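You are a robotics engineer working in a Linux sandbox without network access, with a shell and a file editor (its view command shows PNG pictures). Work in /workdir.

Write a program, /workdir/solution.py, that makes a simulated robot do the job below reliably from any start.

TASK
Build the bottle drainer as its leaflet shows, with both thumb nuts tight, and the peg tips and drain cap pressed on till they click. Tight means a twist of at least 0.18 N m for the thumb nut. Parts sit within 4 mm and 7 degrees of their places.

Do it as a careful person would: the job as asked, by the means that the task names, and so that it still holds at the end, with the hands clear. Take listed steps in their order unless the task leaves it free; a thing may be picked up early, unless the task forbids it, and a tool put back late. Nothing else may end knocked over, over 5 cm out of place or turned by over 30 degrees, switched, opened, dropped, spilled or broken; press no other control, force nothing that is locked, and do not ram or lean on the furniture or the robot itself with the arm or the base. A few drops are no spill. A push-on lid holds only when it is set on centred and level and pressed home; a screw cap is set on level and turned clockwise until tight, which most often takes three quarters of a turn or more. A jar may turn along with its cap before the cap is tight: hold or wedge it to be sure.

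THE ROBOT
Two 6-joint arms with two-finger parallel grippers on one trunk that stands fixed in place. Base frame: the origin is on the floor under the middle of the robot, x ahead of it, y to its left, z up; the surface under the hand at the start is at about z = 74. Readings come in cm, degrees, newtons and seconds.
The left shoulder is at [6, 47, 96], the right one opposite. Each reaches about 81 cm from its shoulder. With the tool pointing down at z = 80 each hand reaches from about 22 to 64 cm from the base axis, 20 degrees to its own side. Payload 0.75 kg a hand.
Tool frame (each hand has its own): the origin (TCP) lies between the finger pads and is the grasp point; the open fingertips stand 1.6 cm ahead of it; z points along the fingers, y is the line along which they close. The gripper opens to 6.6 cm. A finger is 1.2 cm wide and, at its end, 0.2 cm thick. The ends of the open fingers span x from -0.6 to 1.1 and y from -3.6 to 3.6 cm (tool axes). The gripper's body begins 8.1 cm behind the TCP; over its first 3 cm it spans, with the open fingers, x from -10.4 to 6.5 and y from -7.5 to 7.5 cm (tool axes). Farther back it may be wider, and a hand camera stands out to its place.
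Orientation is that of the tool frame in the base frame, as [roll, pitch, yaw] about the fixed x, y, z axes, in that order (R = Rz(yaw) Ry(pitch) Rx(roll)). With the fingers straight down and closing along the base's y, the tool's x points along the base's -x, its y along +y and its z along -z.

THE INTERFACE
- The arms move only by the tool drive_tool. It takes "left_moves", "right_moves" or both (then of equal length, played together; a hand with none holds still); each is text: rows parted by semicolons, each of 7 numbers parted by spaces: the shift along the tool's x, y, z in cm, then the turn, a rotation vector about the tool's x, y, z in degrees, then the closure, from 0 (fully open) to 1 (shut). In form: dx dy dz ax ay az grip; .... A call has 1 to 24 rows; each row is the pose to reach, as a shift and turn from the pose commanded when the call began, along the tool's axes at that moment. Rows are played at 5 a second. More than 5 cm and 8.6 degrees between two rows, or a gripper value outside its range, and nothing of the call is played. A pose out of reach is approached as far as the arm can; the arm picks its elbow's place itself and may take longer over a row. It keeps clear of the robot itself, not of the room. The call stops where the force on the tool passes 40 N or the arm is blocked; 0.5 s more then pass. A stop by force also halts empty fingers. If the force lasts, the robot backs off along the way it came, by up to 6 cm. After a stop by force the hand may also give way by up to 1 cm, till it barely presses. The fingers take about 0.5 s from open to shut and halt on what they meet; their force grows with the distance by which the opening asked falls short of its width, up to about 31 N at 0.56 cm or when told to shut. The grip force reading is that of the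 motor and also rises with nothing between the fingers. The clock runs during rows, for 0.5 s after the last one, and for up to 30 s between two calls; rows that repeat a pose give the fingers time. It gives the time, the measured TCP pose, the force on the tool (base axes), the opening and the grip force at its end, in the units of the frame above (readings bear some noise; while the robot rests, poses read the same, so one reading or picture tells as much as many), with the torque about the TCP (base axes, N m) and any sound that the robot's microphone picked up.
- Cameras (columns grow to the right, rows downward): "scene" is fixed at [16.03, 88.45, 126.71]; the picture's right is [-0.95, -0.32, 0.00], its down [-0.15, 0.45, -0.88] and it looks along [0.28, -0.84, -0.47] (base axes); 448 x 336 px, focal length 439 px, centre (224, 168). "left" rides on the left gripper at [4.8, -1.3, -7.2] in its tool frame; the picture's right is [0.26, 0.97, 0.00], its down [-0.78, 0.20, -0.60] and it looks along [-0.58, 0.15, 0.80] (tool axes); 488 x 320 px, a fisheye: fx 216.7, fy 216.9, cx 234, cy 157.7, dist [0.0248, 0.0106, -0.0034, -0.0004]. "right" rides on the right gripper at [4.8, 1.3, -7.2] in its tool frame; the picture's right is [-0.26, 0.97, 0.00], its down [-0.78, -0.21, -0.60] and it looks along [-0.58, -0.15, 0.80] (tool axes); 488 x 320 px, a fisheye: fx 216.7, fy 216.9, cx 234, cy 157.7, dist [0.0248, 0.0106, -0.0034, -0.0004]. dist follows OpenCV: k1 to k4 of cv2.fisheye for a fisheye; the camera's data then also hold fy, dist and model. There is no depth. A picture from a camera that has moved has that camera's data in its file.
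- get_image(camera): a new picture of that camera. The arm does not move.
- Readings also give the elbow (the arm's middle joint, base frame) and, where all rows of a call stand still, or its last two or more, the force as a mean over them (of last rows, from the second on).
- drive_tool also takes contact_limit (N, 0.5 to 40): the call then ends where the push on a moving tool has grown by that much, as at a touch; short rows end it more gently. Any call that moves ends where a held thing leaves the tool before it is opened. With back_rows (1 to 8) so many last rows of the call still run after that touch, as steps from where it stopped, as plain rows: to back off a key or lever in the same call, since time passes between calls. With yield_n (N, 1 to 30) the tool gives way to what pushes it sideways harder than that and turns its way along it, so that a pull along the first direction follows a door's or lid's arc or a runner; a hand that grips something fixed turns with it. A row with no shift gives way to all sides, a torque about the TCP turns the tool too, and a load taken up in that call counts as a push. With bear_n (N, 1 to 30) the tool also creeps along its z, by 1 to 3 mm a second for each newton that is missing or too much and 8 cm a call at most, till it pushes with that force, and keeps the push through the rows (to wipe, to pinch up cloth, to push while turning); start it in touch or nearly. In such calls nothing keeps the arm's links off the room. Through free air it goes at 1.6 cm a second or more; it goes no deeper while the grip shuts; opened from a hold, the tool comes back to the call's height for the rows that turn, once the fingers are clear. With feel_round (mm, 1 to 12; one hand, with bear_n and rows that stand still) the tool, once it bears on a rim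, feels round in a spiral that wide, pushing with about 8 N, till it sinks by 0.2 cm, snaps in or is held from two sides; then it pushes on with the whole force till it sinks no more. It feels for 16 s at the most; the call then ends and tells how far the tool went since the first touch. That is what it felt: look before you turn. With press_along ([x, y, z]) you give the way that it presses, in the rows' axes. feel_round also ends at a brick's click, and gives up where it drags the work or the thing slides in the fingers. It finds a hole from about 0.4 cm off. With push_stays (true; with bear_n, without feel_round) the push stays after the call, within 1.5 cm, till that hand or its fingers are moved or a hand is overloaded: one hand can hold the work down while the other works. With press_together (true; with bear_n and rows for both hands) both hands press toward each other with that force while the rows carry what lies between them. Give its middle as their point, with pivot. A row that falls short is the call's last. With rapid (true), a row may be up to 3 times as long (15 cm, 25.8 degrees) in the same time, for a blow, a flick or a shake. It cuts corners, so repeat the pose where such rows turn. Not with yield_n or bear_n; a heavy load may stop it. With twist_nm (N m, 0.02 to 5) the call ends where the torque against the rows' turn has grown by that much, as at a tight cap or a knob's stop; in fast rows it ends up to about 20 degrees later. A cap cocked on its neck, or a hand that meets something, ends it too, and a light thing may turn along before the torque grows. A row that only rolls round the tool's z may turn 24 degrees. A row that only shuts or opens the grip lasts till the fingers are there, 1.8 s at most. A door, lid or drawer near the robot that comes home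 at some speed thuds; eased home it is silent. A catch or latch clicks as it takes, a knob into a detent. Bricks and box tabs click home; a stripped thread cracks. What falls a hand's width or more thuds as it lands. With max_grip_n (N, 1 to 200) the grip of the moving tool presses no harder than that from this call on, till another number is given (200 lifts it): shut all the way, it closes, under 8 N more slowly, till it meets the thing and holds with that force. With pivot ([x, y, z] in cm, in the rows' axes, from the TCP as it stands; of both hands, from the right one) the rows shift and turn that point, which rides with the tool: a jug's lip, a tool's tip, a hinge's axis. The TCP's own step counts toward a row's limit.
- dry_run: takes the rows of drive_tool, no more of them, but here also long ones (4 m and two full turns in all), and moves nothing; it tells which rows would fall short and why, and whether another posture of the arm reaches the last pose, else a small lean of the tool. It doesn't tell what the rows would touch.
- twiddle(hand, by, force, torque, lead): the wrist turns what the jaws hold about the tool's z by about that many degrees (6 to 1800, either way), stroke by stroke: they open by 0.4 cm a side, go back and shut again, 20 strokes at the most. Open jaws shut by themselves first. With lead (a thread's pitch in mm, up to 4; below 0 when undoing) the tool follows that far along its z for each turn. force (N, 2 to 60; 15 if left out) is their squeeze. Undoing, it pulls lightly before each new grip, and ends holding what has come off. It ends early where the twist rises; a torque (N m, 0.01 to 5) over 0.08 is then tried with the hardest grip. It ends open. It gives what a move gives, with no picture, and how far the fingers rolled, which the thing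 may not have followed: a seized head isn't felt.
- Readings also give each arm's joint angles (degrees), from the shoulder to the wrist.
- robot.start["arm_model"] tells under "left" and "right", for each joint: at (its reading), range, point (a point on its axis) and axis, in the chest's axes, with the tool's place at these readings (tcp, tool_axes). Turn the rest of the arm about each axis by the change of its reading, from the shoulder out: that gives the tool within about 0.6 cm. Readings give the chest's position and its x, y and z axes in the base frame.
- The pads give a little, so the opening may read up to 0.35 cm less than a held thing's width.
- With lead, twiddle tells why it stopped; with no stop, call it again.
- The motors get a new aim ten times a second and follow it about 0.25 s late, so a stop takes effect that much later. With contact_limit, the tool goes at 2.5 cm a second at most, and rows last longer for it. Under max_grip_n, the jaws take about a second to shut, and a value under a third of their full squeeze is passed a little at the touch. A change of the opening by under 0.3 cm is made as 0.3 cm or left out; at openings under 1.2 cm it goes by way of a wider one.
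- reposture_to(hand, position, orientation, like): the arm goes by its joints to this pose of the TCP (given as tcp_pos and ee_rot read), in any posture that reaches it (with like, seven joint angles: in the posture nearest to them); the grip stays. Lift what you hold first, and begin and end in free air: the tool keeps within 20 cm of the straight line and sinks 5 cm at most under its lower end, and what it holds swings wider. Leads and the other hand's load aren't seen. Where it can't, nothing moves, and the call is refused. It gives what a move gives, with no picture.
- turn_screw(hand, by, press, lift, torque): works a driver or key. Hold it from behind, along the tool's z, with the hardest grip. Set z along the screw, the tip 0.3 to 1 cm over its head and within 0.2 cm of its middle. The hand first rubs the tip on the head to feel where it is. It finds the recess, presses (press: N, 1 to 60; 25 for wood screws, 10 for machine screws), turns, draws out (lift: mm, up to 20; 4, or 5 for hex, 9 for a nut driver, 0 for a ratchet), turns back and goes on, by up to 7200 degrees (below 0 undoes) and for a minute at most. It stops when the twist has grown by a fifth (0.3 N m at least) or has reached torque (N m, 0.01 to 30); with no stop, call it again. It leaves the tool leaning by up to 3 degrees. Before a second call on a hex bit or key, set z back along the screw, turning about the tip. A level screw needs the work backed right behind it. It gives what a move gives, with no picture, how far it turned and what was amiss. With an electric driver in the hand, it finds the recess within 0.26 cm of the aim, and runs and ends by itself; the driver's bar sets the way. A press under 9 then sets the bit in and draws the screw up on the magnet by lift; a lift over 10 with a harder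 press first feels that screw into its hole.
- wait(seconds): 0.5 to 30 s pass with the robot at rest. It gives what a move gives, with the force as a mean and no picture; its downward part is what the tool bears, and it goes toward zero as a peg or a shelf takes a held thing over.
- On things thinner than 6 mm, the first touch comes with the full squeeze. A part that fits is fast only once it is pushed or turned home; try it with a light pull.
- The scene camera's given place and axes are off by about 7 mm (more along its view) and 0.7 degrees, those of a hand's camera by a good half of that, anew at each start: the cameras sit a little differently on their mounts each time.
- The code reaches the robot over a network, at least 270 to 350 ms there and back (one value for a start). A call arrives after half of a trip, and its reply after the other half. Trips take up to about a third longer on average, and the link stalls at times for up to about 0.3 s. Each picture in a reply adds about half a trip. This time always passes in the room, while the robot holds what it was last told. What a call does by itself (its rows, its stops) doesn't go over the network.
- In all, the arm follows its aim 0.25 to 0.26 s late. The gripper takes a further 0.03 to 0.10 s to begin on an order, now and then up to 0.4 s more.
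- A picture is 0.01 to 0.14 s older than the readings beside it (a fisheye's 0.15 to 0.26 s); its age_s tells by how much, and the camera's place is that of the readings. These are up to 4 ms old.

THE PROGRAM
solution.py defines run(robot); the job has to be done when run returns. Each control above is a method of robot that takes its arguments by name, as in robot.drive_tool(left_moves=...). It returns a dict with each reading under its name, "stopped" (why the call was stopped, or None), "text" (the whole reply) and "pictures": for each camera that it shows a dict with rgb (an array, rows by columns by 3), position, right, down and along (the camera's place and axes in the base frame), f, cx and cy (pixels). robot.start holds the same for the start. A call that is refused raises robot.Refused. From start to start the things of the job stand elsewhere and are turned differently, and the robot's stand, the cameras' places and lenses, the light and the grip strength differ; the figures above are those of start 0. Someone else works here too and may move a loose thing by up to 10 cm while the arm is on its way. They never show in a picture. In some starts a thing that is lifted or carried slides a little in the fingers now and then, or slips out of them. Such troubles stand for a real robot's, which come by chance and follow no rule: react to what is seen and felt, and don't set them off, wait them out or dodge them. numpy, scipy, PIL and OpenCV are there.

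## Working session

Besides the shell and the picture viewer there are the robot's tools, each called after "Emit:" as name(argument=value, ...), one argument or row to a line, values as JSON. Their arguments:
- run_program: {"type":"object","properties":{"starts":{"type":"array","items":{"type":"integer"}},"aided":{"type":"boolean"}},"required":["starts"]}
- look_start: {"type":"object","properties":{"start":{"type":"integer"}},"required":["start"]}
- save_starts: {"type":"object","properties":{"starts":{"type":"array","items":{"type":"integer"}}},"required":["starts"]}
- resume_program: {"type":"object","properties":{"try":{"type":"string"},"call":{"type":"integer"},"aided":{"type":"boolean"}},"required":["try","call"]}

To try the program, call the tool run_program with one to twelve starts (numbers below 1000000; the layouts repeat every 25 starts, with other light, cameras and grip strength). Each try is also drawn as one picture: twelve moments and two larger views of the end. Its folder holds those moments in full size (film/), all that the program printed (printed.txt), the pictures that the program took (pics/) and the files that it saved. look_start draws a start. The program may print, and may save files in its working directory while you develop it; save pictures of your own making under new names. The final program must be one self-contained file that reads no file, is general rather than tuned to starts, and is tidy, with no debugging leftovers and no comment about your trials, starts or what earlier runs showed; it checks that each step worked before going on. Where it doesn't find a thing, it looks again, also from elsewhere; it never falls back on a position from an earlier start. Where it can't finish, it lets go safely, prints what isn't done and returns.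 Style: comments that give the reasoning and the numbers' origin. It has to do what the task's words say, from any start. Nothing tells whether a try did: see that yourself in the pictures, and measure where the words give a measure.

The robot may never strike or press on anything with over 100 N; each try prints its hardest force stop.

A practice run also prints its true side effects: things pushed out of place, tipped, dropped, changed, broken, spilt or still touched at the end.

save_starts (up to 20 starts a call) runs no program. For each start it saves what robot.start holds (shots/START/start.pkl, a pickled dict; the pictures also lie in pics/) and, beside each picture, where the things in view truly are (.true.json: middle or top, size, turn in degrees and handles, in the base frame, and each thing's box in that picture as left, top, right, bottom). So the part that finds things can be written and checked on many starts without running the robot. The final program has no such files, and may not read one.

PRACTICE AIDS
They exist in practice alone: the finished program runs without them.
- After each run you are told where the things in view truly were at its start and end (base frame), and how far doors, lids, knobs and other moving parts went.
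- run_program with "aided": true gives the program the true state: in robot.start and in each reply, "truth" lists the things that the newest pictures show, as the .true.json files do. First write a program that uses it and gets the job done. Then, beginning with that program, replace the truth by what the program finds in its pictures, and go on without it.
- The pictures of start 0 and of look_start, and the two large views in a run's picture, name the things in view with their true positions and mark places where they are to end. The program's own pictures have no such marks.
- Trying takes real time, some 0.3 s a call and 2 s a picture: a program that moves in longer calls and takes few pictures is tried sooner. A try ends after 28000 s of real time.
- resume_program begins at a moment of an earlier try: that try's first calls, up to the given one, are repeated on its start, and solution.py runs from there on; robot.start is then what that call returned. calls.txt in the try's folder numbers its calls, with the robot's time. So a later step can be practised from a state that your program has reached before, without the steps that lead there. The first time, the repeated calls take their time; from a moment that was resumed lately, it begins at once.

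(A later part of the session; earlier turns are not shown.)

```bash
cd /workdir && ls . src dev runs && cat build.py && cat src/a_geom.py src/b_arm.py
```

```text
.:
build.py
dev
mont.py
pics
runs
shots
solution.py
src
start0
t1.py
t10.py
t11.py
t2.py
t3.py
t4.py
t5.py
t6.py
t7.py
t8.py
t9.py
tt.py
v

dev:
__pycache__
b0.py
dbg.py
e1.py
e2.py
k0.py
lib.py
v0.py

runs:
003_start3
004_start0
005_start0
005_start1
005_start2
005_start3
006_start0
006_start15
006_start22
006_start24
006_start6
006_start9
007_start0
007_start1
007_start10
007_start11
007_start2
007_start3
007_start4
007_start5
007_start6
007_start7
007_start8
007_start9
008_start0
008_start1
008_start2
008_start3
008_start4
008_start6

src:
a_geom.py
b_arm.py
c_base.py
d_shapes.py
e_parts.py
f_see.py
g_scene.py
import glob,sys
src='\n\n'.join(open(f).read() for f in sorted(glob.glob('/workdir/src/*.py')))
open('/workdir/dev/lib.py','w').write("import os\nos.environ['OPENBLAS_NUM_THREADS']='1'\n"+src+'\n\n'+open('/workdir/dev/dbg.py').read())
if len(sys.argv)>1:
    open('/workdir/solution.py','w').write(src if sys.argv[1]=='final' else "import sys; sys.path.insert(0,'/workdir/dev')\nfrom lib import *\nimport lib\n"+open('/workdir/dev/'+sys.argv[1]+'.py').read())
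from functools import lru_cache

import cv2
import numpy as np
from scipy import ndimage
from scipy.spatial.transform import Rotation

TABLE = 74.0  # from the robot's description; the calibration makes this plane the table
EX, EY, EZ = np.eye(3)
inv = np.linalg.inv


class Failed(Exception):
    """A step did not work; the caller may try it another way."""


# ---------------------------------------------------------------- geometry
# Lengths are in cm, angles in degrees. A pose is a 4 x 4 matrix; most helpers also take stacks of them.

def norm(v):
    return np.sqrt(np.einsum('...i,...i', v, v))


def unit(v):
    return v / (norm(v)[..., None] + 1e-12)


def wrap(angle, period=360):
    return (angle + period / 2) % period - period / 2


def heading(v):
    return np.degrees(np.arctan2(v[..., 1], v[..., 0]))


def between(a, b):
    return np.degrees(np.arccos(np.clip((unit(a) * unit(b)).sum(-1), -1, 1)))


def shift(*v):
    """The pose that only shifts, by one vector or by its three components."""
    v = np.asarray(v[0], float) if len(v) == 1 else np.stack(np.broadcast_arrays(*v), -1)
    T = np.tile(np.eye(4), v.shape[:-1] + (1, 1))
    T[..., :3, 3] = v
    return T


def turn(axis, angle):
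    """The pose that only turns, about 'x', 'y' or 'z'."""
    i, j = {'x': (1, 2), 'y': (2, 0), 'z': (0, 1)}[axis]
    c, s = np.cos(np.radians(angle)), np.sin(np.radians(angle))
    T = np.tile(np.eye(4), np.shape(angle) + (1, 1))
    T[..., i, i], T[..., i, j], T[..., j, i], T[..., j, j] = c, -s, s, c
    return T


def pose(v):
    """The pose for six numbers: a shift and a rotation vector."""
    v = np.asarray(v, float)
    T = shift(v[..., :3])
    T[..., :3, :3] = Rotation.from_rotvec(np.radians(v[..., 3:]).reshape(-1, 3)).as_matrix().reshape(
        v.shape[:-1] + (3, 3))
    return T


def six(T):
    """The six numbers of a pose."""
    w = Rotation.from_matrix(T[..., :3, :3].reshape(-1, 3, 3)).as_rotvec(degrees=True)
    return np.concatenate([T[..., :3, 3], w.reshape(T.shape[:-2] + (3,))], -1)


def apply(T, points):
    """Points (n x 3) carried by a pose, or by each pose of a stack."""
    points = np.asarray(points, float)
    if points.ndim == 1:
        return T[..., :3, :3] @ points + T[..., :3, 3]
    return points @ np.swapaxes(T[..., :3, :3], -1, -2) + T[..., None, :3, 3]


def flat(x, y, yaw=0, height=0):
    """An upright pose on or over the table."""
    return shift(x, y, TABLE + height) @ turn('z', yaw)


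def attitude(tilt, azimuth, roll):
    """The tool leaning from straight down towards an azimuth; without roll its camera is on the near side."""
    return turn('z', azimuth) @ turn('y', 180 - tilt) @ turn('z', roll)


def grid(*axes):
    """All combinations of the given values, one array for each axis."""
    return [a.ravel() for a in np.meshgrid(*axes, indexing='ij')]
# ---------------------------------------------------------------- the arms
# Link lengths and joint ranges are those of robot.start["arm_model"], the ranges less a margin. The elbow
# keeps away from the stretched arm (11 degrees) and the wrist from the straight one, where it would spin.
UPPER_ARM, FOREARM, HAND_LENGTH = np.array([5.955, 0, 30.0]), 30.0, 19.97
JOINT_LOW, JOINT_HIGH = np.array([-100, -60, 33, -168, 11, -170]), np.array([100, 69, 150, 168, 122, 170])
OPENING = 6.6
# A joint at rest is off its command by a sag, per unit of load(), and by its friction against the way it
# last went; beyond the motor the link bends a little more. All three were measured on these arms (degrees).
SAG = np.array([0, 1.3, 0.42, 0.3, 0.3, 0])
FRICTION = np.array([0.14, 0.98, 0.40, 0.15, 0.22, 0.18])
FLEX = np.array([0, 0.1, 0.45, 0.2, 0, 0])
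STIFFNESS = np.array([370, 370, 370, 300, 300, 100])  # N cm for each degree off the command, from pushes on the table


def links(q):
    """Elbow, wrist and tool poses from the shoulder, for joint angles q."""
    q = np.moveaxis(np.asarray(q, float), -1, 0)
    elbow = turn('z', q[0]) @ turn('y', q[1]) @ shift(UPPER_ARM)
    wrist = elbow @ turn('y', q[2]) @ shift(FOREARM * EZ) @ turn('z', q[3])
    return elbow, wrist, wrist @ turn('y', q[4]) @ turn('z', q[5]) @ shift(HAND_LENGTH * EZ)


def joints(T):
    """Joint angles (elbow up, wrist bent forward) for a tool pose from the shoulder; stretched if too far."""
    w = T[..., :3, 3] - HAND_LENGTH * T[..., :3, 2]
    upper, crook = norm(UPPER_ARM), np.arctan2(UPPER_ARM[0], UPPER_ARM[2])
    bend = np.arccos(np.clip((norm(w) ** 2 - upper ** 2 - FOREARM ** 2) / (2 * upper * FOREARM), -1, 1))
    lift = (np.arctan2(norm(w[..., :2]), w[..., 2])
            - np.arctan2(FOREARM * np.sin(bend), upper + FOREARM * np.cos(bend)))
    W = turn('y', -np.degrees(lift + bend)) @ turn('z', -heading(w)) @ T
    return np.degrees(np.stack([
        np.arctan2(w[..., 1], w[..., 0]), lift - crook, bend + crook, np.arctan2(W[..., 1, 2], W[..., 0, 2]),
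        np.arccos(np.clip(W[..., 2, 2], -1, 1)), np.arctan2(W[..., 2, 1], -W[..., 2, 0])], -1))


def load(q):
    """The share of its greatest weight torque that each joint bears, with the mass at the links' middles."""
    elbow, wrist, tool = links(q)
    e, w = elbow[..., :3, 3], wrist[..., :3, 3]
    hand = 8 * tool[..., :3, 2]

    def torque(lever, axis):
        return (np.cross(lever, -EZ) * axis).sum(-1)

    none = np.zeros(e.shape[:-1])
    return np.stack([none, torque(0.87 * e + 1.35 * w + hand, elbow[..., :3, 1]) / 80,
                     torque(1.35 * (w - e) + hand, elbow[..., :3, 1]) / 40,
                     torque(hand, wrist[..., :3, 2]) / 8, torque(hand, wrist[..., :3, 1]) / 8, none], -1)


@lru_cache
def hand(sign, width):
    """The hand's shape and the balls that fill it, as the other hand's camera shows it; the body has 0.6 cm to spare."""
    fingers = [block(half, (outer - inner) / 2, low, high, shift(0, side * (width + inner + outer) / 2, 0))
               for side in (-1, 1)
               for low, high, half, inner, outer in ((0.6, 1.7, 0.9, 0, 0.55), (-0.7, 0.6, 1.3, 0, 1.2),
                                                     (-2.5, -0.7, 1.9, 0.1, 1.9), (-5, -2.5, 2.8, 0.3, 2.7),
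                                                     (-8, -5, 3.1, 0.4, 3.1))]
    solid = Solid(fingers + [block(2.7, 8.6, -11.4, -7.4), block(2.2, 1.5, -10, -6.8, shift(4.7, -1.3 * sign, 0)),
                             block(5.5, 3.5, -15, -9.5, shift(-7.3, 0, 0)), rod(4, -24, -10)])
    return solid, solid.balls(0.25)


class Arm:
    """One arm. Joint angles are the motors'; tool() and solve() turn them into true poses and back."""

    def __init__(self, robot, side):
        self.robot, self.side = robot, side
        self.sign = s = 1 if side == 'left' else -1
        self.shoulder = np.array([6, 47 * s, 96.0])
        self.signs = np.array([-s, 1, 1, -s, 1, -s])  # the left arm reads three joints the other way round
        # The camera's mount as described; errors are six joint offsets, then the mount's and the shoulder's.
        self.mount = shift(4.8, -1.3 * s, -7.2)
        self.mount[:3, :3] = Rotation.from_matrix(
            [[0.256 * s, -0.776, -0.577], [0.967, 0.206 * s, 0.153 * s], [0, -0.597, 0.802]]).as_matrix()
        self.errors = np.zeros(18)
        self.closure = 0.0
        self.clicks = 0
        self.held = self.grasp = None
        self.read(robot.start)
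        self.aim = None  # the commanded angles; unknown at the start and after a row fell short
        self.goal = self.q  # the angles that the command is meant to bring about
        self.way = np.zeros(6)

    def read(self, reply):
        self.reply = reply
        T = shift(np.array(reply[self.side + '_tcp_pos']) - self.shoulder)
        T[:3, :3] = Rotation.from_euler('xyz', reply[self.side + '_ee_rot'], degrees=True).as_matrix()
        self.q = joints(T)  # finer than the joint readings, which are rounded to 0.1 degrees
        self.clicks += 'click' in reply.get('text', '')
        self.width = reply[self.side + '_width']
        self.force = np.array(reply.get(self.side + '_mean force', reply[self.side + '_wrist_force']))

    def tool(self, q=None, errors=None):
        q = self.q if q is None else q
        e = self.errors if errors is None else errors
        return shift(self.shoulder) @ pose(e[12:]) @ links(q + e[:6] + FLEX * load(q))[2]

    def eye(self, errors=None):
        """The camera's pose in the tool frame."""
        return self.mount @ pose((self.errors if errors is None else errors)[6:12])

    def solve(self, T):
        q = joints(inv(shift(self.shoulder) @ pose(self.errors[12:])) @ T) - self.errors[:6]
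        return q - FLEX * load(q)

    @staticmethod
    def slack(q):
        """How far the nearest joint is from the end of its range; below zero the pose is out of reach."""
        return np.minimum(q - JOINT_LOW, JOINT_HIGH - q).min(-1)

    def balls(self, q, width, kind=None, grasp=None):
        """Centres and radii of balls over hand, forearm and a held part, for a stack of angles."""
        elbow, wrist, tool = shift(self.shoulder) @ pose(self.errors[12:]) @ links(q + self.errors[:6] + FLEX * load(q))
        own = hand(self.sign, round(width, 1))[1]
        centres = [apply(tool, own[:, :3]), np.linspace(elbow[:, :3, 3], wrist[:, :3, 3], 7, axis=1)]
        radii = [own[:, 3], np.full(7, 5.0)]
        if kind is not None:
            centres.append(apply(tool @ grasp, kind.balls[:, :3]))
            radii.append(kind.balls[:, 3])
        return np.concatenate(centres, 1), np.concatenate(radii)

    def pieces(self, q=None):
        """Hand and forearm as pieces of a solid."""
        q = self.q if q is None else q
        _, wrist, tool = links(q + self.errors[:6])
        T = self.tool(q)
        return hand(self.sign, round(self.width, 1))[0].at(T) + [rod(4.5, -FOREARM - 4, 3, T @ inv(tool) @ wrist)]

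    def reposture(self, q):
        """Command angles outright, which makes the command known again."""
        T = links(q)[2]
        self.read(self.robot.reposture_to(
            hand=self.side, position=(T[:3, 3] + self.shoulder).tolist(),
            orientation=Rotation.from_matrix(T[:3, :3]).as_euler('xyz', degrees=True).tolist(),
            like=np.insert(q * self.signs, 2, 0).tolist()))
        self.aim, self.goal = q, self.q

    def send(self, aims, **options):
        """Play commanded angles as rows, with rows put in between where a step is too long for one."""
        if self.aim is None:
            self.reposture(self.q - SAG * load(self.q))
        rows = [self.aim]
        for aim in aims:
            T = links(np.linspace(rows[-1], aim, 9))[2]
            step = six(inv(T[:-1]) @ T[1:]) * 8
            count = int(max(norm(step[:, :3]).max() / 4.8, norm(step[:, 3:]).max() / 8.3)) + 1
            rows += list(np.linspace(rows[-1], aim, count + 1)[1:])
        for part in np.array_split(rows[1:], (len(rows) - 2) // 24 + 1):
            text = '; '.join(' '.join('%.4f' % x for x in [*row, self.closure])
                             for row in six(inv(links(self.aim)[2]) @ links(part)[2]))
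            self.read(self.robot.drive_tool(**{self.side + '_moves': text}, **options))
            self.aim = part[-1]
            if self.reply['stopped'] or 'out of reach' in self.reply['text']:
                self.aim = self.q if 'now the measured one' in self.reply['text'] else None
                self.goal = self.q
                return False
        return True

    def lead(self, path):
        """The commands that make the joints follow a path: ahead of it by their sag and friction."""
        aims = []
        for q, sag in zip(path, SAG * load(np.array(path))):
            # A joint's lead swings over within 0.1 degrees of travel, so that a resting joint is left alone.
            self.way = np.clip(self.way + (q - self.goal) / 0.05, -1, 1)
            aims.append(q - sag + FRICTION * self.way)
            self.goal = q
        return aims

    def follow(self, path, rest=0):
        """Move along joint angles and rest for some rows."""
        if not self.send(self.lead(list(path) + [path[-1]] * rest)):
            raise Failed('the %s arm was stopped: %s' % (self.side, self.reply['stopped'] or 'out of reach'))

    def line(self, goal, step, start=None):
        """Joint angles along the straight line to a tool pose, step cm (or four times as many degrees) apart."""
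        start = self.tool(self.goal) if start is None else start
        whole = six(inv(start) @ goal)
        count = int(max(norm(whole[:3]), norm(whole[3:]) / 4) / step) + 1
        return self.solve(start @ pose(np.linspace(0, 1, count + 1)[1:, None] * whole))

    def slide(self, goal, step=1.0, rest=0):
        self.follow(self.line(goal, step), rest)

    def jaws(self, width, rows=1, **options):
        """Open or shut the fingers where the hand stands."""
        self.closure = float(np.clip(1 - width / OPENING, 0, 1))
        if rows:
            self.send(self.lead([self.goal] * rows), **options)

    def strain(self, point, force):
        """The offsets of the command with which the joints put just this force on a point.

        A command that merely lay deeper would push sideways as hard as down, since the arm is not equally
        stiff in all directions.
        """
        T = self.tool(self.q + np.eye(6) * 0.01) @ inv(self.tool())
        return (apply(T, point) - point) @ force / np.radians(0.01) / STIFFNESS

    def part(self):
        """The pose of the part in the hand."""
        return self.tool() @ self.grasp
```

```bash
cd /workdir && cat src/c_base.py src/d_shapes.py src/e_parts.py
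```

```text
# ---------------------------------------------------------------- pictures

class Picture:
    """A picture from a hand's fisheye camera, with the camera's pose as well as it is known."""

    def __init__(self, arm):
        data = arm.robot.get_image(camera=arm.side)['pictures'][arm.side]
        self.arm, self.q, self.width = arm, arm.q, arm.width
        self.rgb = np.ascontiguousarray(data['rgb'], np.uint8)
        self.focal = np.array([data['f'], data.get('fy', data['f'])])
        self.centre = np.array([data['cx'], data['cy']])
        self.lens = np.r_[data['dist'][::-1], 1]
        self.camera = arm.tool() @ arm.eye()
        self.free = None

    def project(self, points):
        """Pixels for points in the camera's frame."""
        off = norm(points[..., :2]) + 1e-12
        angle = np.minimum(np.arctan2(off, points[..., 2]), 1.6)
        return self.centre + self.focal * points[..., :2] * (angle * np.polyval(self.lens, angle ** 2) / off)[..., None]

    def pixels(self, points):
        return self.project(apply(inv(self.camera), points))

    def rays(self, pixels):
        """Unit directions in the camera's frame."""
        v = (pixels - self.centre) / self.focal
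        angles = np.linspace(0, 1.6, 400)
        angle = np.interp(norm(v), angles * np.polyval(self.lens, angles ** 2), angles)[..., None]
        return np.concatenate([unit(v) * np.sin(angle), np.cos(angle)], -1)

    def brightness(self, blur):
        """Log brightness, so that an edge counts alike in light and shade; blue counts little, as the mat is blue."""
        return cv2.GaussianBlur(np.log(self.rgb.astype(np.float32) @ np.float32([0.45, 0.45, 0.1]) + 25), (0, 0), blur)


def sample(image, pixels):
    """An image's values at pixels of any array shape; zero outside."""
    flat_pixels = pixels.reshape(-1, 2).astype(np.float32)
    count = len(flat_pixels)
    padded = np.resize(flat_pixels, (count // 1024 + 1, 1024, 2))  # remap takes only short rows
    values = cv2.remap(image, padded, None, cv2.INTER_LINEAR)
    return values.reshape((-1,) + image.shape[2:])[:count].reshape(pixels.shape[:-1] + image.shape[2:])


# ---------------------------------------------------------------- the base
# Its frame lies on the table under its middle: x towards the box's end, y towards the posts' side. The
# sizes were measured in close pictures. For each kind of socket: places, top, outer and inner half size.
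HOOP_SOCKETS = [(-13.48 + 3.393 * k, y) for k in range(4) for y in (1.25, -6.24)], 2.64, 0.72, 0.28
PEG_SOCKETS = [(x, y) for y in (0.5, -5.99) for x in (1.19, 6.18)], 3.44, 1.075, 0.585
SPOUT = [(12.17, -7.19)], 2.55, 0.68, 0.32
POST_SOCKETS = [(-11.98, 7.39), (11.98, 7.39)], 4.3, (1.14, 1.14), (0.6, 0.6)
SEAT = [(12.165, -0.505)], 2.265, (3.06, 4.06), (2.65, 3.65)
RIM = [(0, 0)], 1.775, (16, 10), (15.525, 9.525)


def base_edges():
    """Points on the edges of the base's top faces: place, direction, and the way to the bright top face."""
    edges = []
    for places, top, outer, inner in (HOOP_SOCKETS, PEG_SOCKETS, SPOUT, POST_SOCKETS, SEAT, RIM):
        for x, y in places:
            for size, side in ((outer, -1), (inner, 1)):
                if np.isscalar(size):
                    frames = turn('z', np.linspace(0, 360, int(15 * outer), endpoint=False)) @ shift(size * EX)
                else:
                    frames = np.concatenate([
                        turn('z', 90 * k) @ shift(out, np.linspace(0.3 - half, half - 0.3, int(2.4 * half) + 2), 0)
                        for k, (out, half) in enumerate([size, size[::-1]] * 2)])
                edges.append(np.stack([frames[:, :3, 3] + (x, y, top), frames[:, :3, 1], side * frames[:, :3, 0]], 1))
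    return np.concatenate(edges)


BASE_EDGES = base_edges()


def project_edges(picture, T, edges):
    """Pixels, directions and normals of edge points whose frame lies at T from the camera."""
    at = picture.project(apply(T, edges[:, 0]))
    along = unit(picture.project(apply(T, edges[:, 0] + 0.01 * edges[:, 1])) - at)
    across = picture.project(apply(T, edges[:, 0] + 0.01 * edges[:, 2])) - at
    normal = along[:, ::-1] * (-1, 1)
    return at, along, normal * np.sign((normal * across).sum(1))[:, None]


def slopes(image, at, along, normal, reach):
    """The image's change per pixel along each normal, every half pixel, and the offsets that go with it."""
    offsets = np.arange(-np.ceil(reach) - 1, np.ceil(reach) + 1.1, 0.5)
    line = at[:, None] + offsets[:, None] * normal[:, None]
    profile = sum(sample(image, line + k * along[:, None]) for k in (-1, 0, 1)) / 3
    return profile[:, 2:] - profile[:, :-2], offsets[1:-1]


def peaks(slope, offsets):
    """Each slope where it is a peak, else zero, and its offset refined by a parabola."""
    a, b, c = slope[:, :-2], slope[:, 1:-1], slope[:, 2:]
    is_peak = (b >= a) & (b > c) & (b > 0)
    return b * is_peak, offsets[1:-1] + is_peak * 0.25 * (a - c) / np.minimum(a - 2 * b + c, -1e-9)


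NUDGES = pose(np.eye(6) * 1e-3)


def fit_base(picture, T, spreads, hidden=None):
    """Refine the base's pose T from the camera on its edges, sought within ever smaller spreads (pixels).

    Gives the pose, the share of edge points met (-1 if too few are in view), and the information matrix for
    a small pose before T.
    """
    eye = inv(T)[:3, 3]
    seen = sample(picture.free, picture.project(apply(T, BASE_EDGES[:, 0]))) > 0.99
    if hidden is not None:
        seen[seen] = ~hidden(BASE_EDGES[seen, 0] + 0.05 * EZ, eye)
    edges = BASE_EDGES[seen]
    if len(edges) < 100:
        return T, -1, np.zeros((6, 6))
    for spread in spreads:
        at, along, normal = project_edges(picture, T, edges)
        height, place = peaks(*slopes(picture.brightness(max(0.6, spread / 3)), at, along, normal, 2.5 * spread))
        best = np.arange(len(at)), (np.sqrt(height) * np.exp(-0.5 * (place / (1.5 * spread)) ** 2)).argmax(1)
        free = sample(picture.free, at) > 0.99
        weight, miss = free * (height[best] > 0.015) * np.minimum(height[best] / 0.08, 1), place[best]
        J = ((picture.project(apply(NUDGES @ T, edges[:, 0])) - at) * normal).sum(-1).T / 1e-3
        step = np.zeros(6)
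        for _ in range(5):
            robust = weight / (1 + ((miss - J @ step) / (0.6 * spread)) ** 2)
            information = J.T @ (J * robust[:, None])
            step = np.linalg.solve(information + np.eye(6), J.T @ (robust * miss))
        T = pose(step) @ T
    return T, (weight * (abs(miss - J @ step) < 0.8)).sum() / max(free.sum(), 100), information


def match_base(picture, T, reach, yaws, rises):
    """Likely poses of the base within reach (cm) of T, best first: its edges are matched in a plan view."""
    x, y = np.mgrid[-3 * (reach + 20):3 * (reach + 20) + 1, -3 * (reach + 20):3 * (reach + 20) + 1] / 3
    pixels = picture.project(apply(T, np.dstack([x, y, 0 * x + 2])))
    view, free = sample(picture.brightness(1), pixels), sample(picture.free, pixels) > 0.99
    slope = np.dstack([cv2.Sobel(view, -1, 0, 1), cv2.Sobel(view, -1, 1, 0)]) * free[..., None] / 8
    slope /= norm(slope)[..., None] + 0.05
    eye, matches = inv(T)[:3, 3], []
    for yaw, rise in zip(*grid(yaws, rises)):
        guess = shift(0, 0, rise) @ turn('z', yaw)
        ray = apply(guess, BASE_EDGES[:, 0]) - eye
        cell = np.rint((eye[:2] + ray[:, :2] * (2 - eye[2]) / ray[:, 2:] + 20) * 3).astype(int)
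        template = np.zeros((121, 121, 2), np.float32)
        np.add.at(template, tuple(np.clip(cell, 0, 120).T), BASE_EDGES[:, 2] @ guess[:2, :3].T)
        _, score, _, (j, i) = cv2.minMaxLoc(cv2.matchTemplate(slope, template, cv2.TM_CCORR))
        matches.append((score, T @ shift(i / 3 - reach, j / 3 - reach, 0) @ guess))
    return [guess for _, guess in sorted(matches, key=lambda match: -match[0])]


def seek_base(picture, T):
    """Fit the base where it may lie several cm and degrees from T."""
    guesses = match_base(picture, T, 6, np.arange(-6, 7, 2), np.arange(-3, 4))[:6]
    best = max((fit_base(picture, guess, (5, 5, 3, 3, 2, 1.5, 1)) for guess in guesses), key=lambda f: f[1])
    return fit_base(picture, best[0], (2, 1, 0.8))


def spot_base(picture):
    """Fit the base anywhere before the robot, turned any way."""
    guesses = match_base(picture, inv(picture.camera) @ flat(50, 0), 28, np.arange(0, 360, 4), [0])[:4]
    return max((seek_base(picture, guess) for guess in guesses), key=lambda f: f[1])


# ---------------------------------------------------------------- calibration
# The hands truly lie "2 to 6 degrees" and the cameras some millimetres off their readings. Each picture of
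# the base tells where the camera really was, and from these the errors of joints, mounts and shoulders follow.
ERROR_SIZES = np.repeat([4, 4, 0.45, 0.5, 0.35, 0.3], 3)
MODEL_NOISE = np.repeat([0.03, 0.1], 3)  # what this model leaves unexplained in a camera's pose


def calibrate(arms, sightings, stands):
    """Fit the arms' errors and the base's stands (x, y, yaw) to sightings: (arm, q, stand, pose, weights)."""
    groups = []
    for k, arm in enumerate(arms):
        own = [s[1:] for s in sightings if s[0] is arm]
        if own:
            groups.append((arm, slice(18 * k, 18 * k + 18), *map(np.array, zip(*own))))

    def misses(x):
        bases = flat(*x[36:].reshape(-1, 3).T)
        return np.concatenate([
            np.einsum('nij,nj->ni', weights,
                      six(inv(arm.tool(q, x[own]) @ arm.eye(x[own])) @ bases[stand] @ inv(seen)))
            for arm, own, q, stand, seen, weights in groups])

    x = np.concatenate([arm.errors for arm in arms] + list(stands))
    prior = np.r_[np.tile(ERROR_SIZES, 2) ** -2.0, np.zeros(len(x) - 36)]
    for _ in range(4):
        miss = misses(x)
        J = np.stack([misses(x + nudge) - miss for nudge in np.eye(len(x)) * 1e-3], -1) / 1e-3
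        trust = np.ones(len(miss))
        for _ in range(8):  # a sighting that disagrees with the rest is a false fit and fades out
            step = -np.linalg.solve(np.einsum('n,nij,nik->jk', trust, J, J) + np.diag(prior + 1e-6),
                                    np.einsum('n,nij,ni->j', trust, J, miss) + prior * x)
            left = norm(miss + J @ step)
            trust = 1 / (1 + (left / 5) ** 2)
        x = x + step
        if abs(step).max() < 0.2:
            break
    arms[0].errors, arms[1].errors, stands[:] = x[:18], x[18:36], list(x[36:].reshape(-1, 3))
    return left


def sighting_weights(information):
    """Weights for a sighting; neighbouring edge points err together, so each counts as 1.5 pixels unsure."""
    covariance = inv(information / 1.5 ** 2 + 1e-2 * np.eye(6)) + np.diag(MODEL_NOISE ** 2)
    return np.linalg.cholesky(inv(covariance)).T
# ---------------------------------------------------------------- shapes

def block(half_x, half_y, low, high, at=np.eye(4)):
    return at @ shift(0, 0, (low + high) / 2), (half_x, half_y, (high - low) / 2), False


def rod(radius, low, high, at=np.eye(4)):
    return at @ shift(0, 0, (low + high) / 2), (radius, radius, (high - low) / 2), True


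class Solid:
    """A union of blocks and rods, each given by its pose, its half sizes and whether it is round."""

    def __init__(self, pieces):
        self.pieces = list(pieces)
        self.frames, self.halves, self.round = map(np.array, zip(*self.pieces))
        self.back = inv(self.frames)

    def at(self, T):
        """The pieces, moved to a pose."""
        return [(T @ frame, half, is_round) for frame, half, is_round in self.pieces]

    def balls(self, least):
        """Balls (x, y, z, radius) that fill the pieces, none with a radius under least."""
        balls = []
        for frame, half in zip(self.frames, self.halves):
            radius = max(half.min(), least)
            spans = [np.linspace(-h, h, int(h / radius * 1.3 + 1.7)) if h > 0.25 * radius else [0] for h in half - radius]
            balls += [(*centre, radius) for centre in apply(frame, np.stack(grid(*spans), -1))]
        return np.array(balls)

    def distance(self, points, far=6.0):
        """Distance of points from the surface, below zero inside; anything beyond far is given as far."""
        shape, points = points.shape[:-1], points.reshape(-1, 3)
        nearest = np.full(len(points), far)
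        x, y, z = points.T.copy()
        for frame, back, half, is_round in zip(self.frames, self.back, self.halves, self.round):
            mid, reach = frame[:3, 3], abs(frame[:3, :3]) @ half + far
            near = np.flatnonzero(z < mid[2] + reach[2])
            near = near[(abs(x[near] - mid[0]) < reach[0]) & (abs(y[near] - mid[1]) < reach[1])]
            if len(near):
                local = abs(apply(back, points[near]))
                out = np.c_[norm(local[:, :2]), local[:, 2]] - half[1:] if is_round else local - half
                nearest[near] = np.minimum(nearest[near], norm(np.maximum(out, 0)) + np.minimum(out.max(1), 0))
        return nearest.reshape(shape)

    def hides(self, points, eye, margin=0.0):
        """Whether the solid, swollen by a margin, lies between each point and the eye."""
        start = apply(self.back, points)
        ray = apply(self.back, np.atleast_2d(eye)) - start + 1e-9
        half = self.halves[:, None] + margin
        middle, span = -start / ray, abs(half / ray)
        s, r = start[self.round, :, :2], ray[self.round, :, :2]
        closest = -(s * r).sum(-1) / (r * r).sum(-1)
        depth = half[self.round, :, 0] ** 2 - ((s + closest[..., None] * r) ** 2).sum(-1)
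        middle[self.round, :, :2] = closest[..., None]
        span[self.round, :, :2] = (np.sign(depth) * np.sqrt(abs(depth)) / norm(r))[..., None]
        return (np.maximum((middle - span).max(-1), 0) < np.minimum((middle + span).min(-1), 1)).any(0)

    def edges(self, eye, step):
        """Visible edge points, step apart (place, direction, way out), and which of them lie on the outline."""
        found = []
        for frame, back, half, is_round in zip(self.frames, self.back, self.halves, self.round):
            view = apply(back, eye)
            lines = []
            if is_round:
                ring = turn('z', np.linspace(0, 360, max(int(6.3 * half[0] / step), 8), endpoint=False))
                out, along = ring[:, :3, 0], ring[:, :3, 1]
                lines += [(half[0] * out + end * half[2] * EZ, along, out + end * EZ) for end in (-1, 1)]
                if norm(view[:2]) > half[0]:
                    graze = np.degrees(np.arccos(half[0] / norm(view[:2])))
                    for out in turn('z', heading(view) + np.array([-graze, graze]))[:, :3, 0]:
                        lines.append((half[0] * out + steps(half[2], step)[:, None] * EZ, EZ, out))
            else:
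                for k, along in enumerate(np.eye(3)):
                    for a, b in zip(*grid((-1, 1), (-1, 1))):
                        out = np.roll([0, a, b], k)
                        lines.append((half * out + steps(half[k], step)[:, None] * along, along, out))
            edges = np.concatenate([np.stack(np.broadcast_arrays(*line), 1) for line in lines]) @ frame[:3, :3].T
            edges[:, 0] += frame[:3, 3]
            found.append(edges)
        edges = np.concatenate(found)
        edges = edges[~self.hides(edges[:, 0] + 0.01 * edges[:, 2], eye)]
        sight = unit(edges[:, 0] - eye)
        beside = unit(np.cross(sight, edges[:, 1]))
        edges[:, 2] = beside * np.sign((beside * edges[:, 2]).sum(1))[:, None]
        beside = edges[:, 0] + 0.03 * edges[:, 2]
        return edges, ~self.hides(beside + 40 * unit(beside - eye), eye)


def steps(half, step):
    """Evenly spread places between -half and half, about step apart and clear of the ends."""
    count = max(round(2 * half / step), 2)
    return (np.arange(count) * 2 + 1 - count) * half / count


# A finger, in sections from its tip back: z, half its width, and its inner and outer face beyond the opening.
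FINGER = np.array([[1.7, 0.7, 0, 0.3], [-2, 1.8, 0.2, 1.9], [-5.5, 3.1, 0.5, 2.8], [-8, 2.1, 0.6, 3.0]])


def free_pixels(picture):
    """1 where the picture shows the room, 0 on the camera's own fingers and outside the lens's circle."""
    free = cv2.circle(np.zeros(picture.rgb.shape[:2], np.uint8), picture.centre.astype(int), 245, 1, -1)
    for side in (-1, 1):
        corners = [(x, side * (picture.width / 2 + y), z) for z, half, *faces in FINGER
                   for x in (-half, half) for y in faces]
        outline = cv2.convexHull(np.int32(picture.project(apply(inv(picture.arm.eye()), corners))))
        cv2.fillConvexPoly(free, outline, 0)
    return cv2.erode(free, np.ones((7, 7)), borderValue=0).astype(np.float32)
# ---------------------------------------------------------------- the parts
# Each part's frame lies in the middle of its foot, z up as it is fitted. Sizes were measured in close pictures.

class Kind:
    """A kind of thing: its colour, its shape, and the turn about z after which it looks the same (0: any)."""

    def __init__(self, name, colour, period, pieces):
        self.name, self.colour, self.period, self.solid = name, colour, period, Solid(pieces)
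        self.balls = self.solid.balls(0.5)
        self.height = (self.solid.frames[:, 2, 3] + (abs(self.solid.frames[:, 2, :3]) * self.solid.halves).sum(1)).max()


ALONG_X = turn('y', 90)
BASE = Kind('base', None, 360, [block(16, 10, 0, 0.5)]
            + [rod(outer - 0.04, 0, top, shift(*xy, 0)) for places, top, outer, _ in (HOOP_SOCKETS, PEG_SOCKETS, SPOUT)
               for xy in places]
            + [block(1.1, 1.1, 0, POST_SOCKETS[1], shift(*xy, 0)) for xy in POST_SOCKETS[0]]
            + [block(0.18, outer[1 - k % 2], 0, top, shift(*places[0], 0) @ turn('z', 90 * k)
                     @ shift(outer[k % 2] - 0.22, 0, 0)) for places, top, outer, _ in (SEAT, RIM) for k in range(4)])
CAP = Kind('drain cap', 'red', 0, [rod(1.2, 0, 1.8)])
POST = Kind('square post', 'metal', 90, [block(0.6, 0.6, 0, 15), rod(0.3, 15, 17)])
BAR = Kind('cross bar', 'green', 180, [block(12, 0.7, 0, 1)] + [rod(1.1, 0, 1, shift(x, 0, 0)) for x in (-12, 12)])
NUT = Kind('thumb nut', 'dark', 0, [rod(1.4, 0, 1.5), rod(0.32, 1.5, 1.51)])
BOX = Kind('cutlery box', 'blue', 180, [block(2.6, 3.6, 0, 0.3)]
           + [block(0.15, 3.6, 0, 7.2, shift(x, 0, 0)) for x in (-2.45, 2.45)]
           + [block(2.6, 0.15, 0, 7.2, shift(0, y, 0)) for y in (-3.45, 3.45)])
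DIVIDER = Kind('divider', 'orange', 180, [block(0.2, 3.2, 0, 8.2), block(0.2, 2.4, 8.2, 9)])
HOOP = Kind('saucer hoop', 'metal', 180, [rod(0.6, -1.5, 1.5, shift(0, 0, 8.5) @ ALONG_X),
                                          rod(0.3, -2.3, 2.3, shift(0, 0, 8.5) @ ALONG_X)]
            + [rod(0.3, 0, 7.0, shift(x, 0, 0)) for x in (-3.75, 3.75)]
            + [rod(0.3, -0.45, 0.45, shift(side * 2.25, 0, 7.0) @ turn('y', side * bend) @ shift(0, 0, 1.5) @ ALONG_X)
               for side in (-1, 1) for bend in (15, 45, 75)])
PEG = Kind('bottle peg', 'green', 0, [rod(0.6, 0, 11.5), rod(0.4, 11.5, 12.9)])
TIP = Kind('peg tip', 'yellow', 0, [rod(0.95, 0, 2.2)])
MAT = Kind('mat', 'mat', 180, [block(19, 38, -0.1, 0)])
RACK = Kind('rack', 'wood', 180, [block(5.5, 8.4, 0, 2.4)])
STAND = Kind('stand', 'wood', 180, [block(2.7, 3.2, 0, 2.4)])
```

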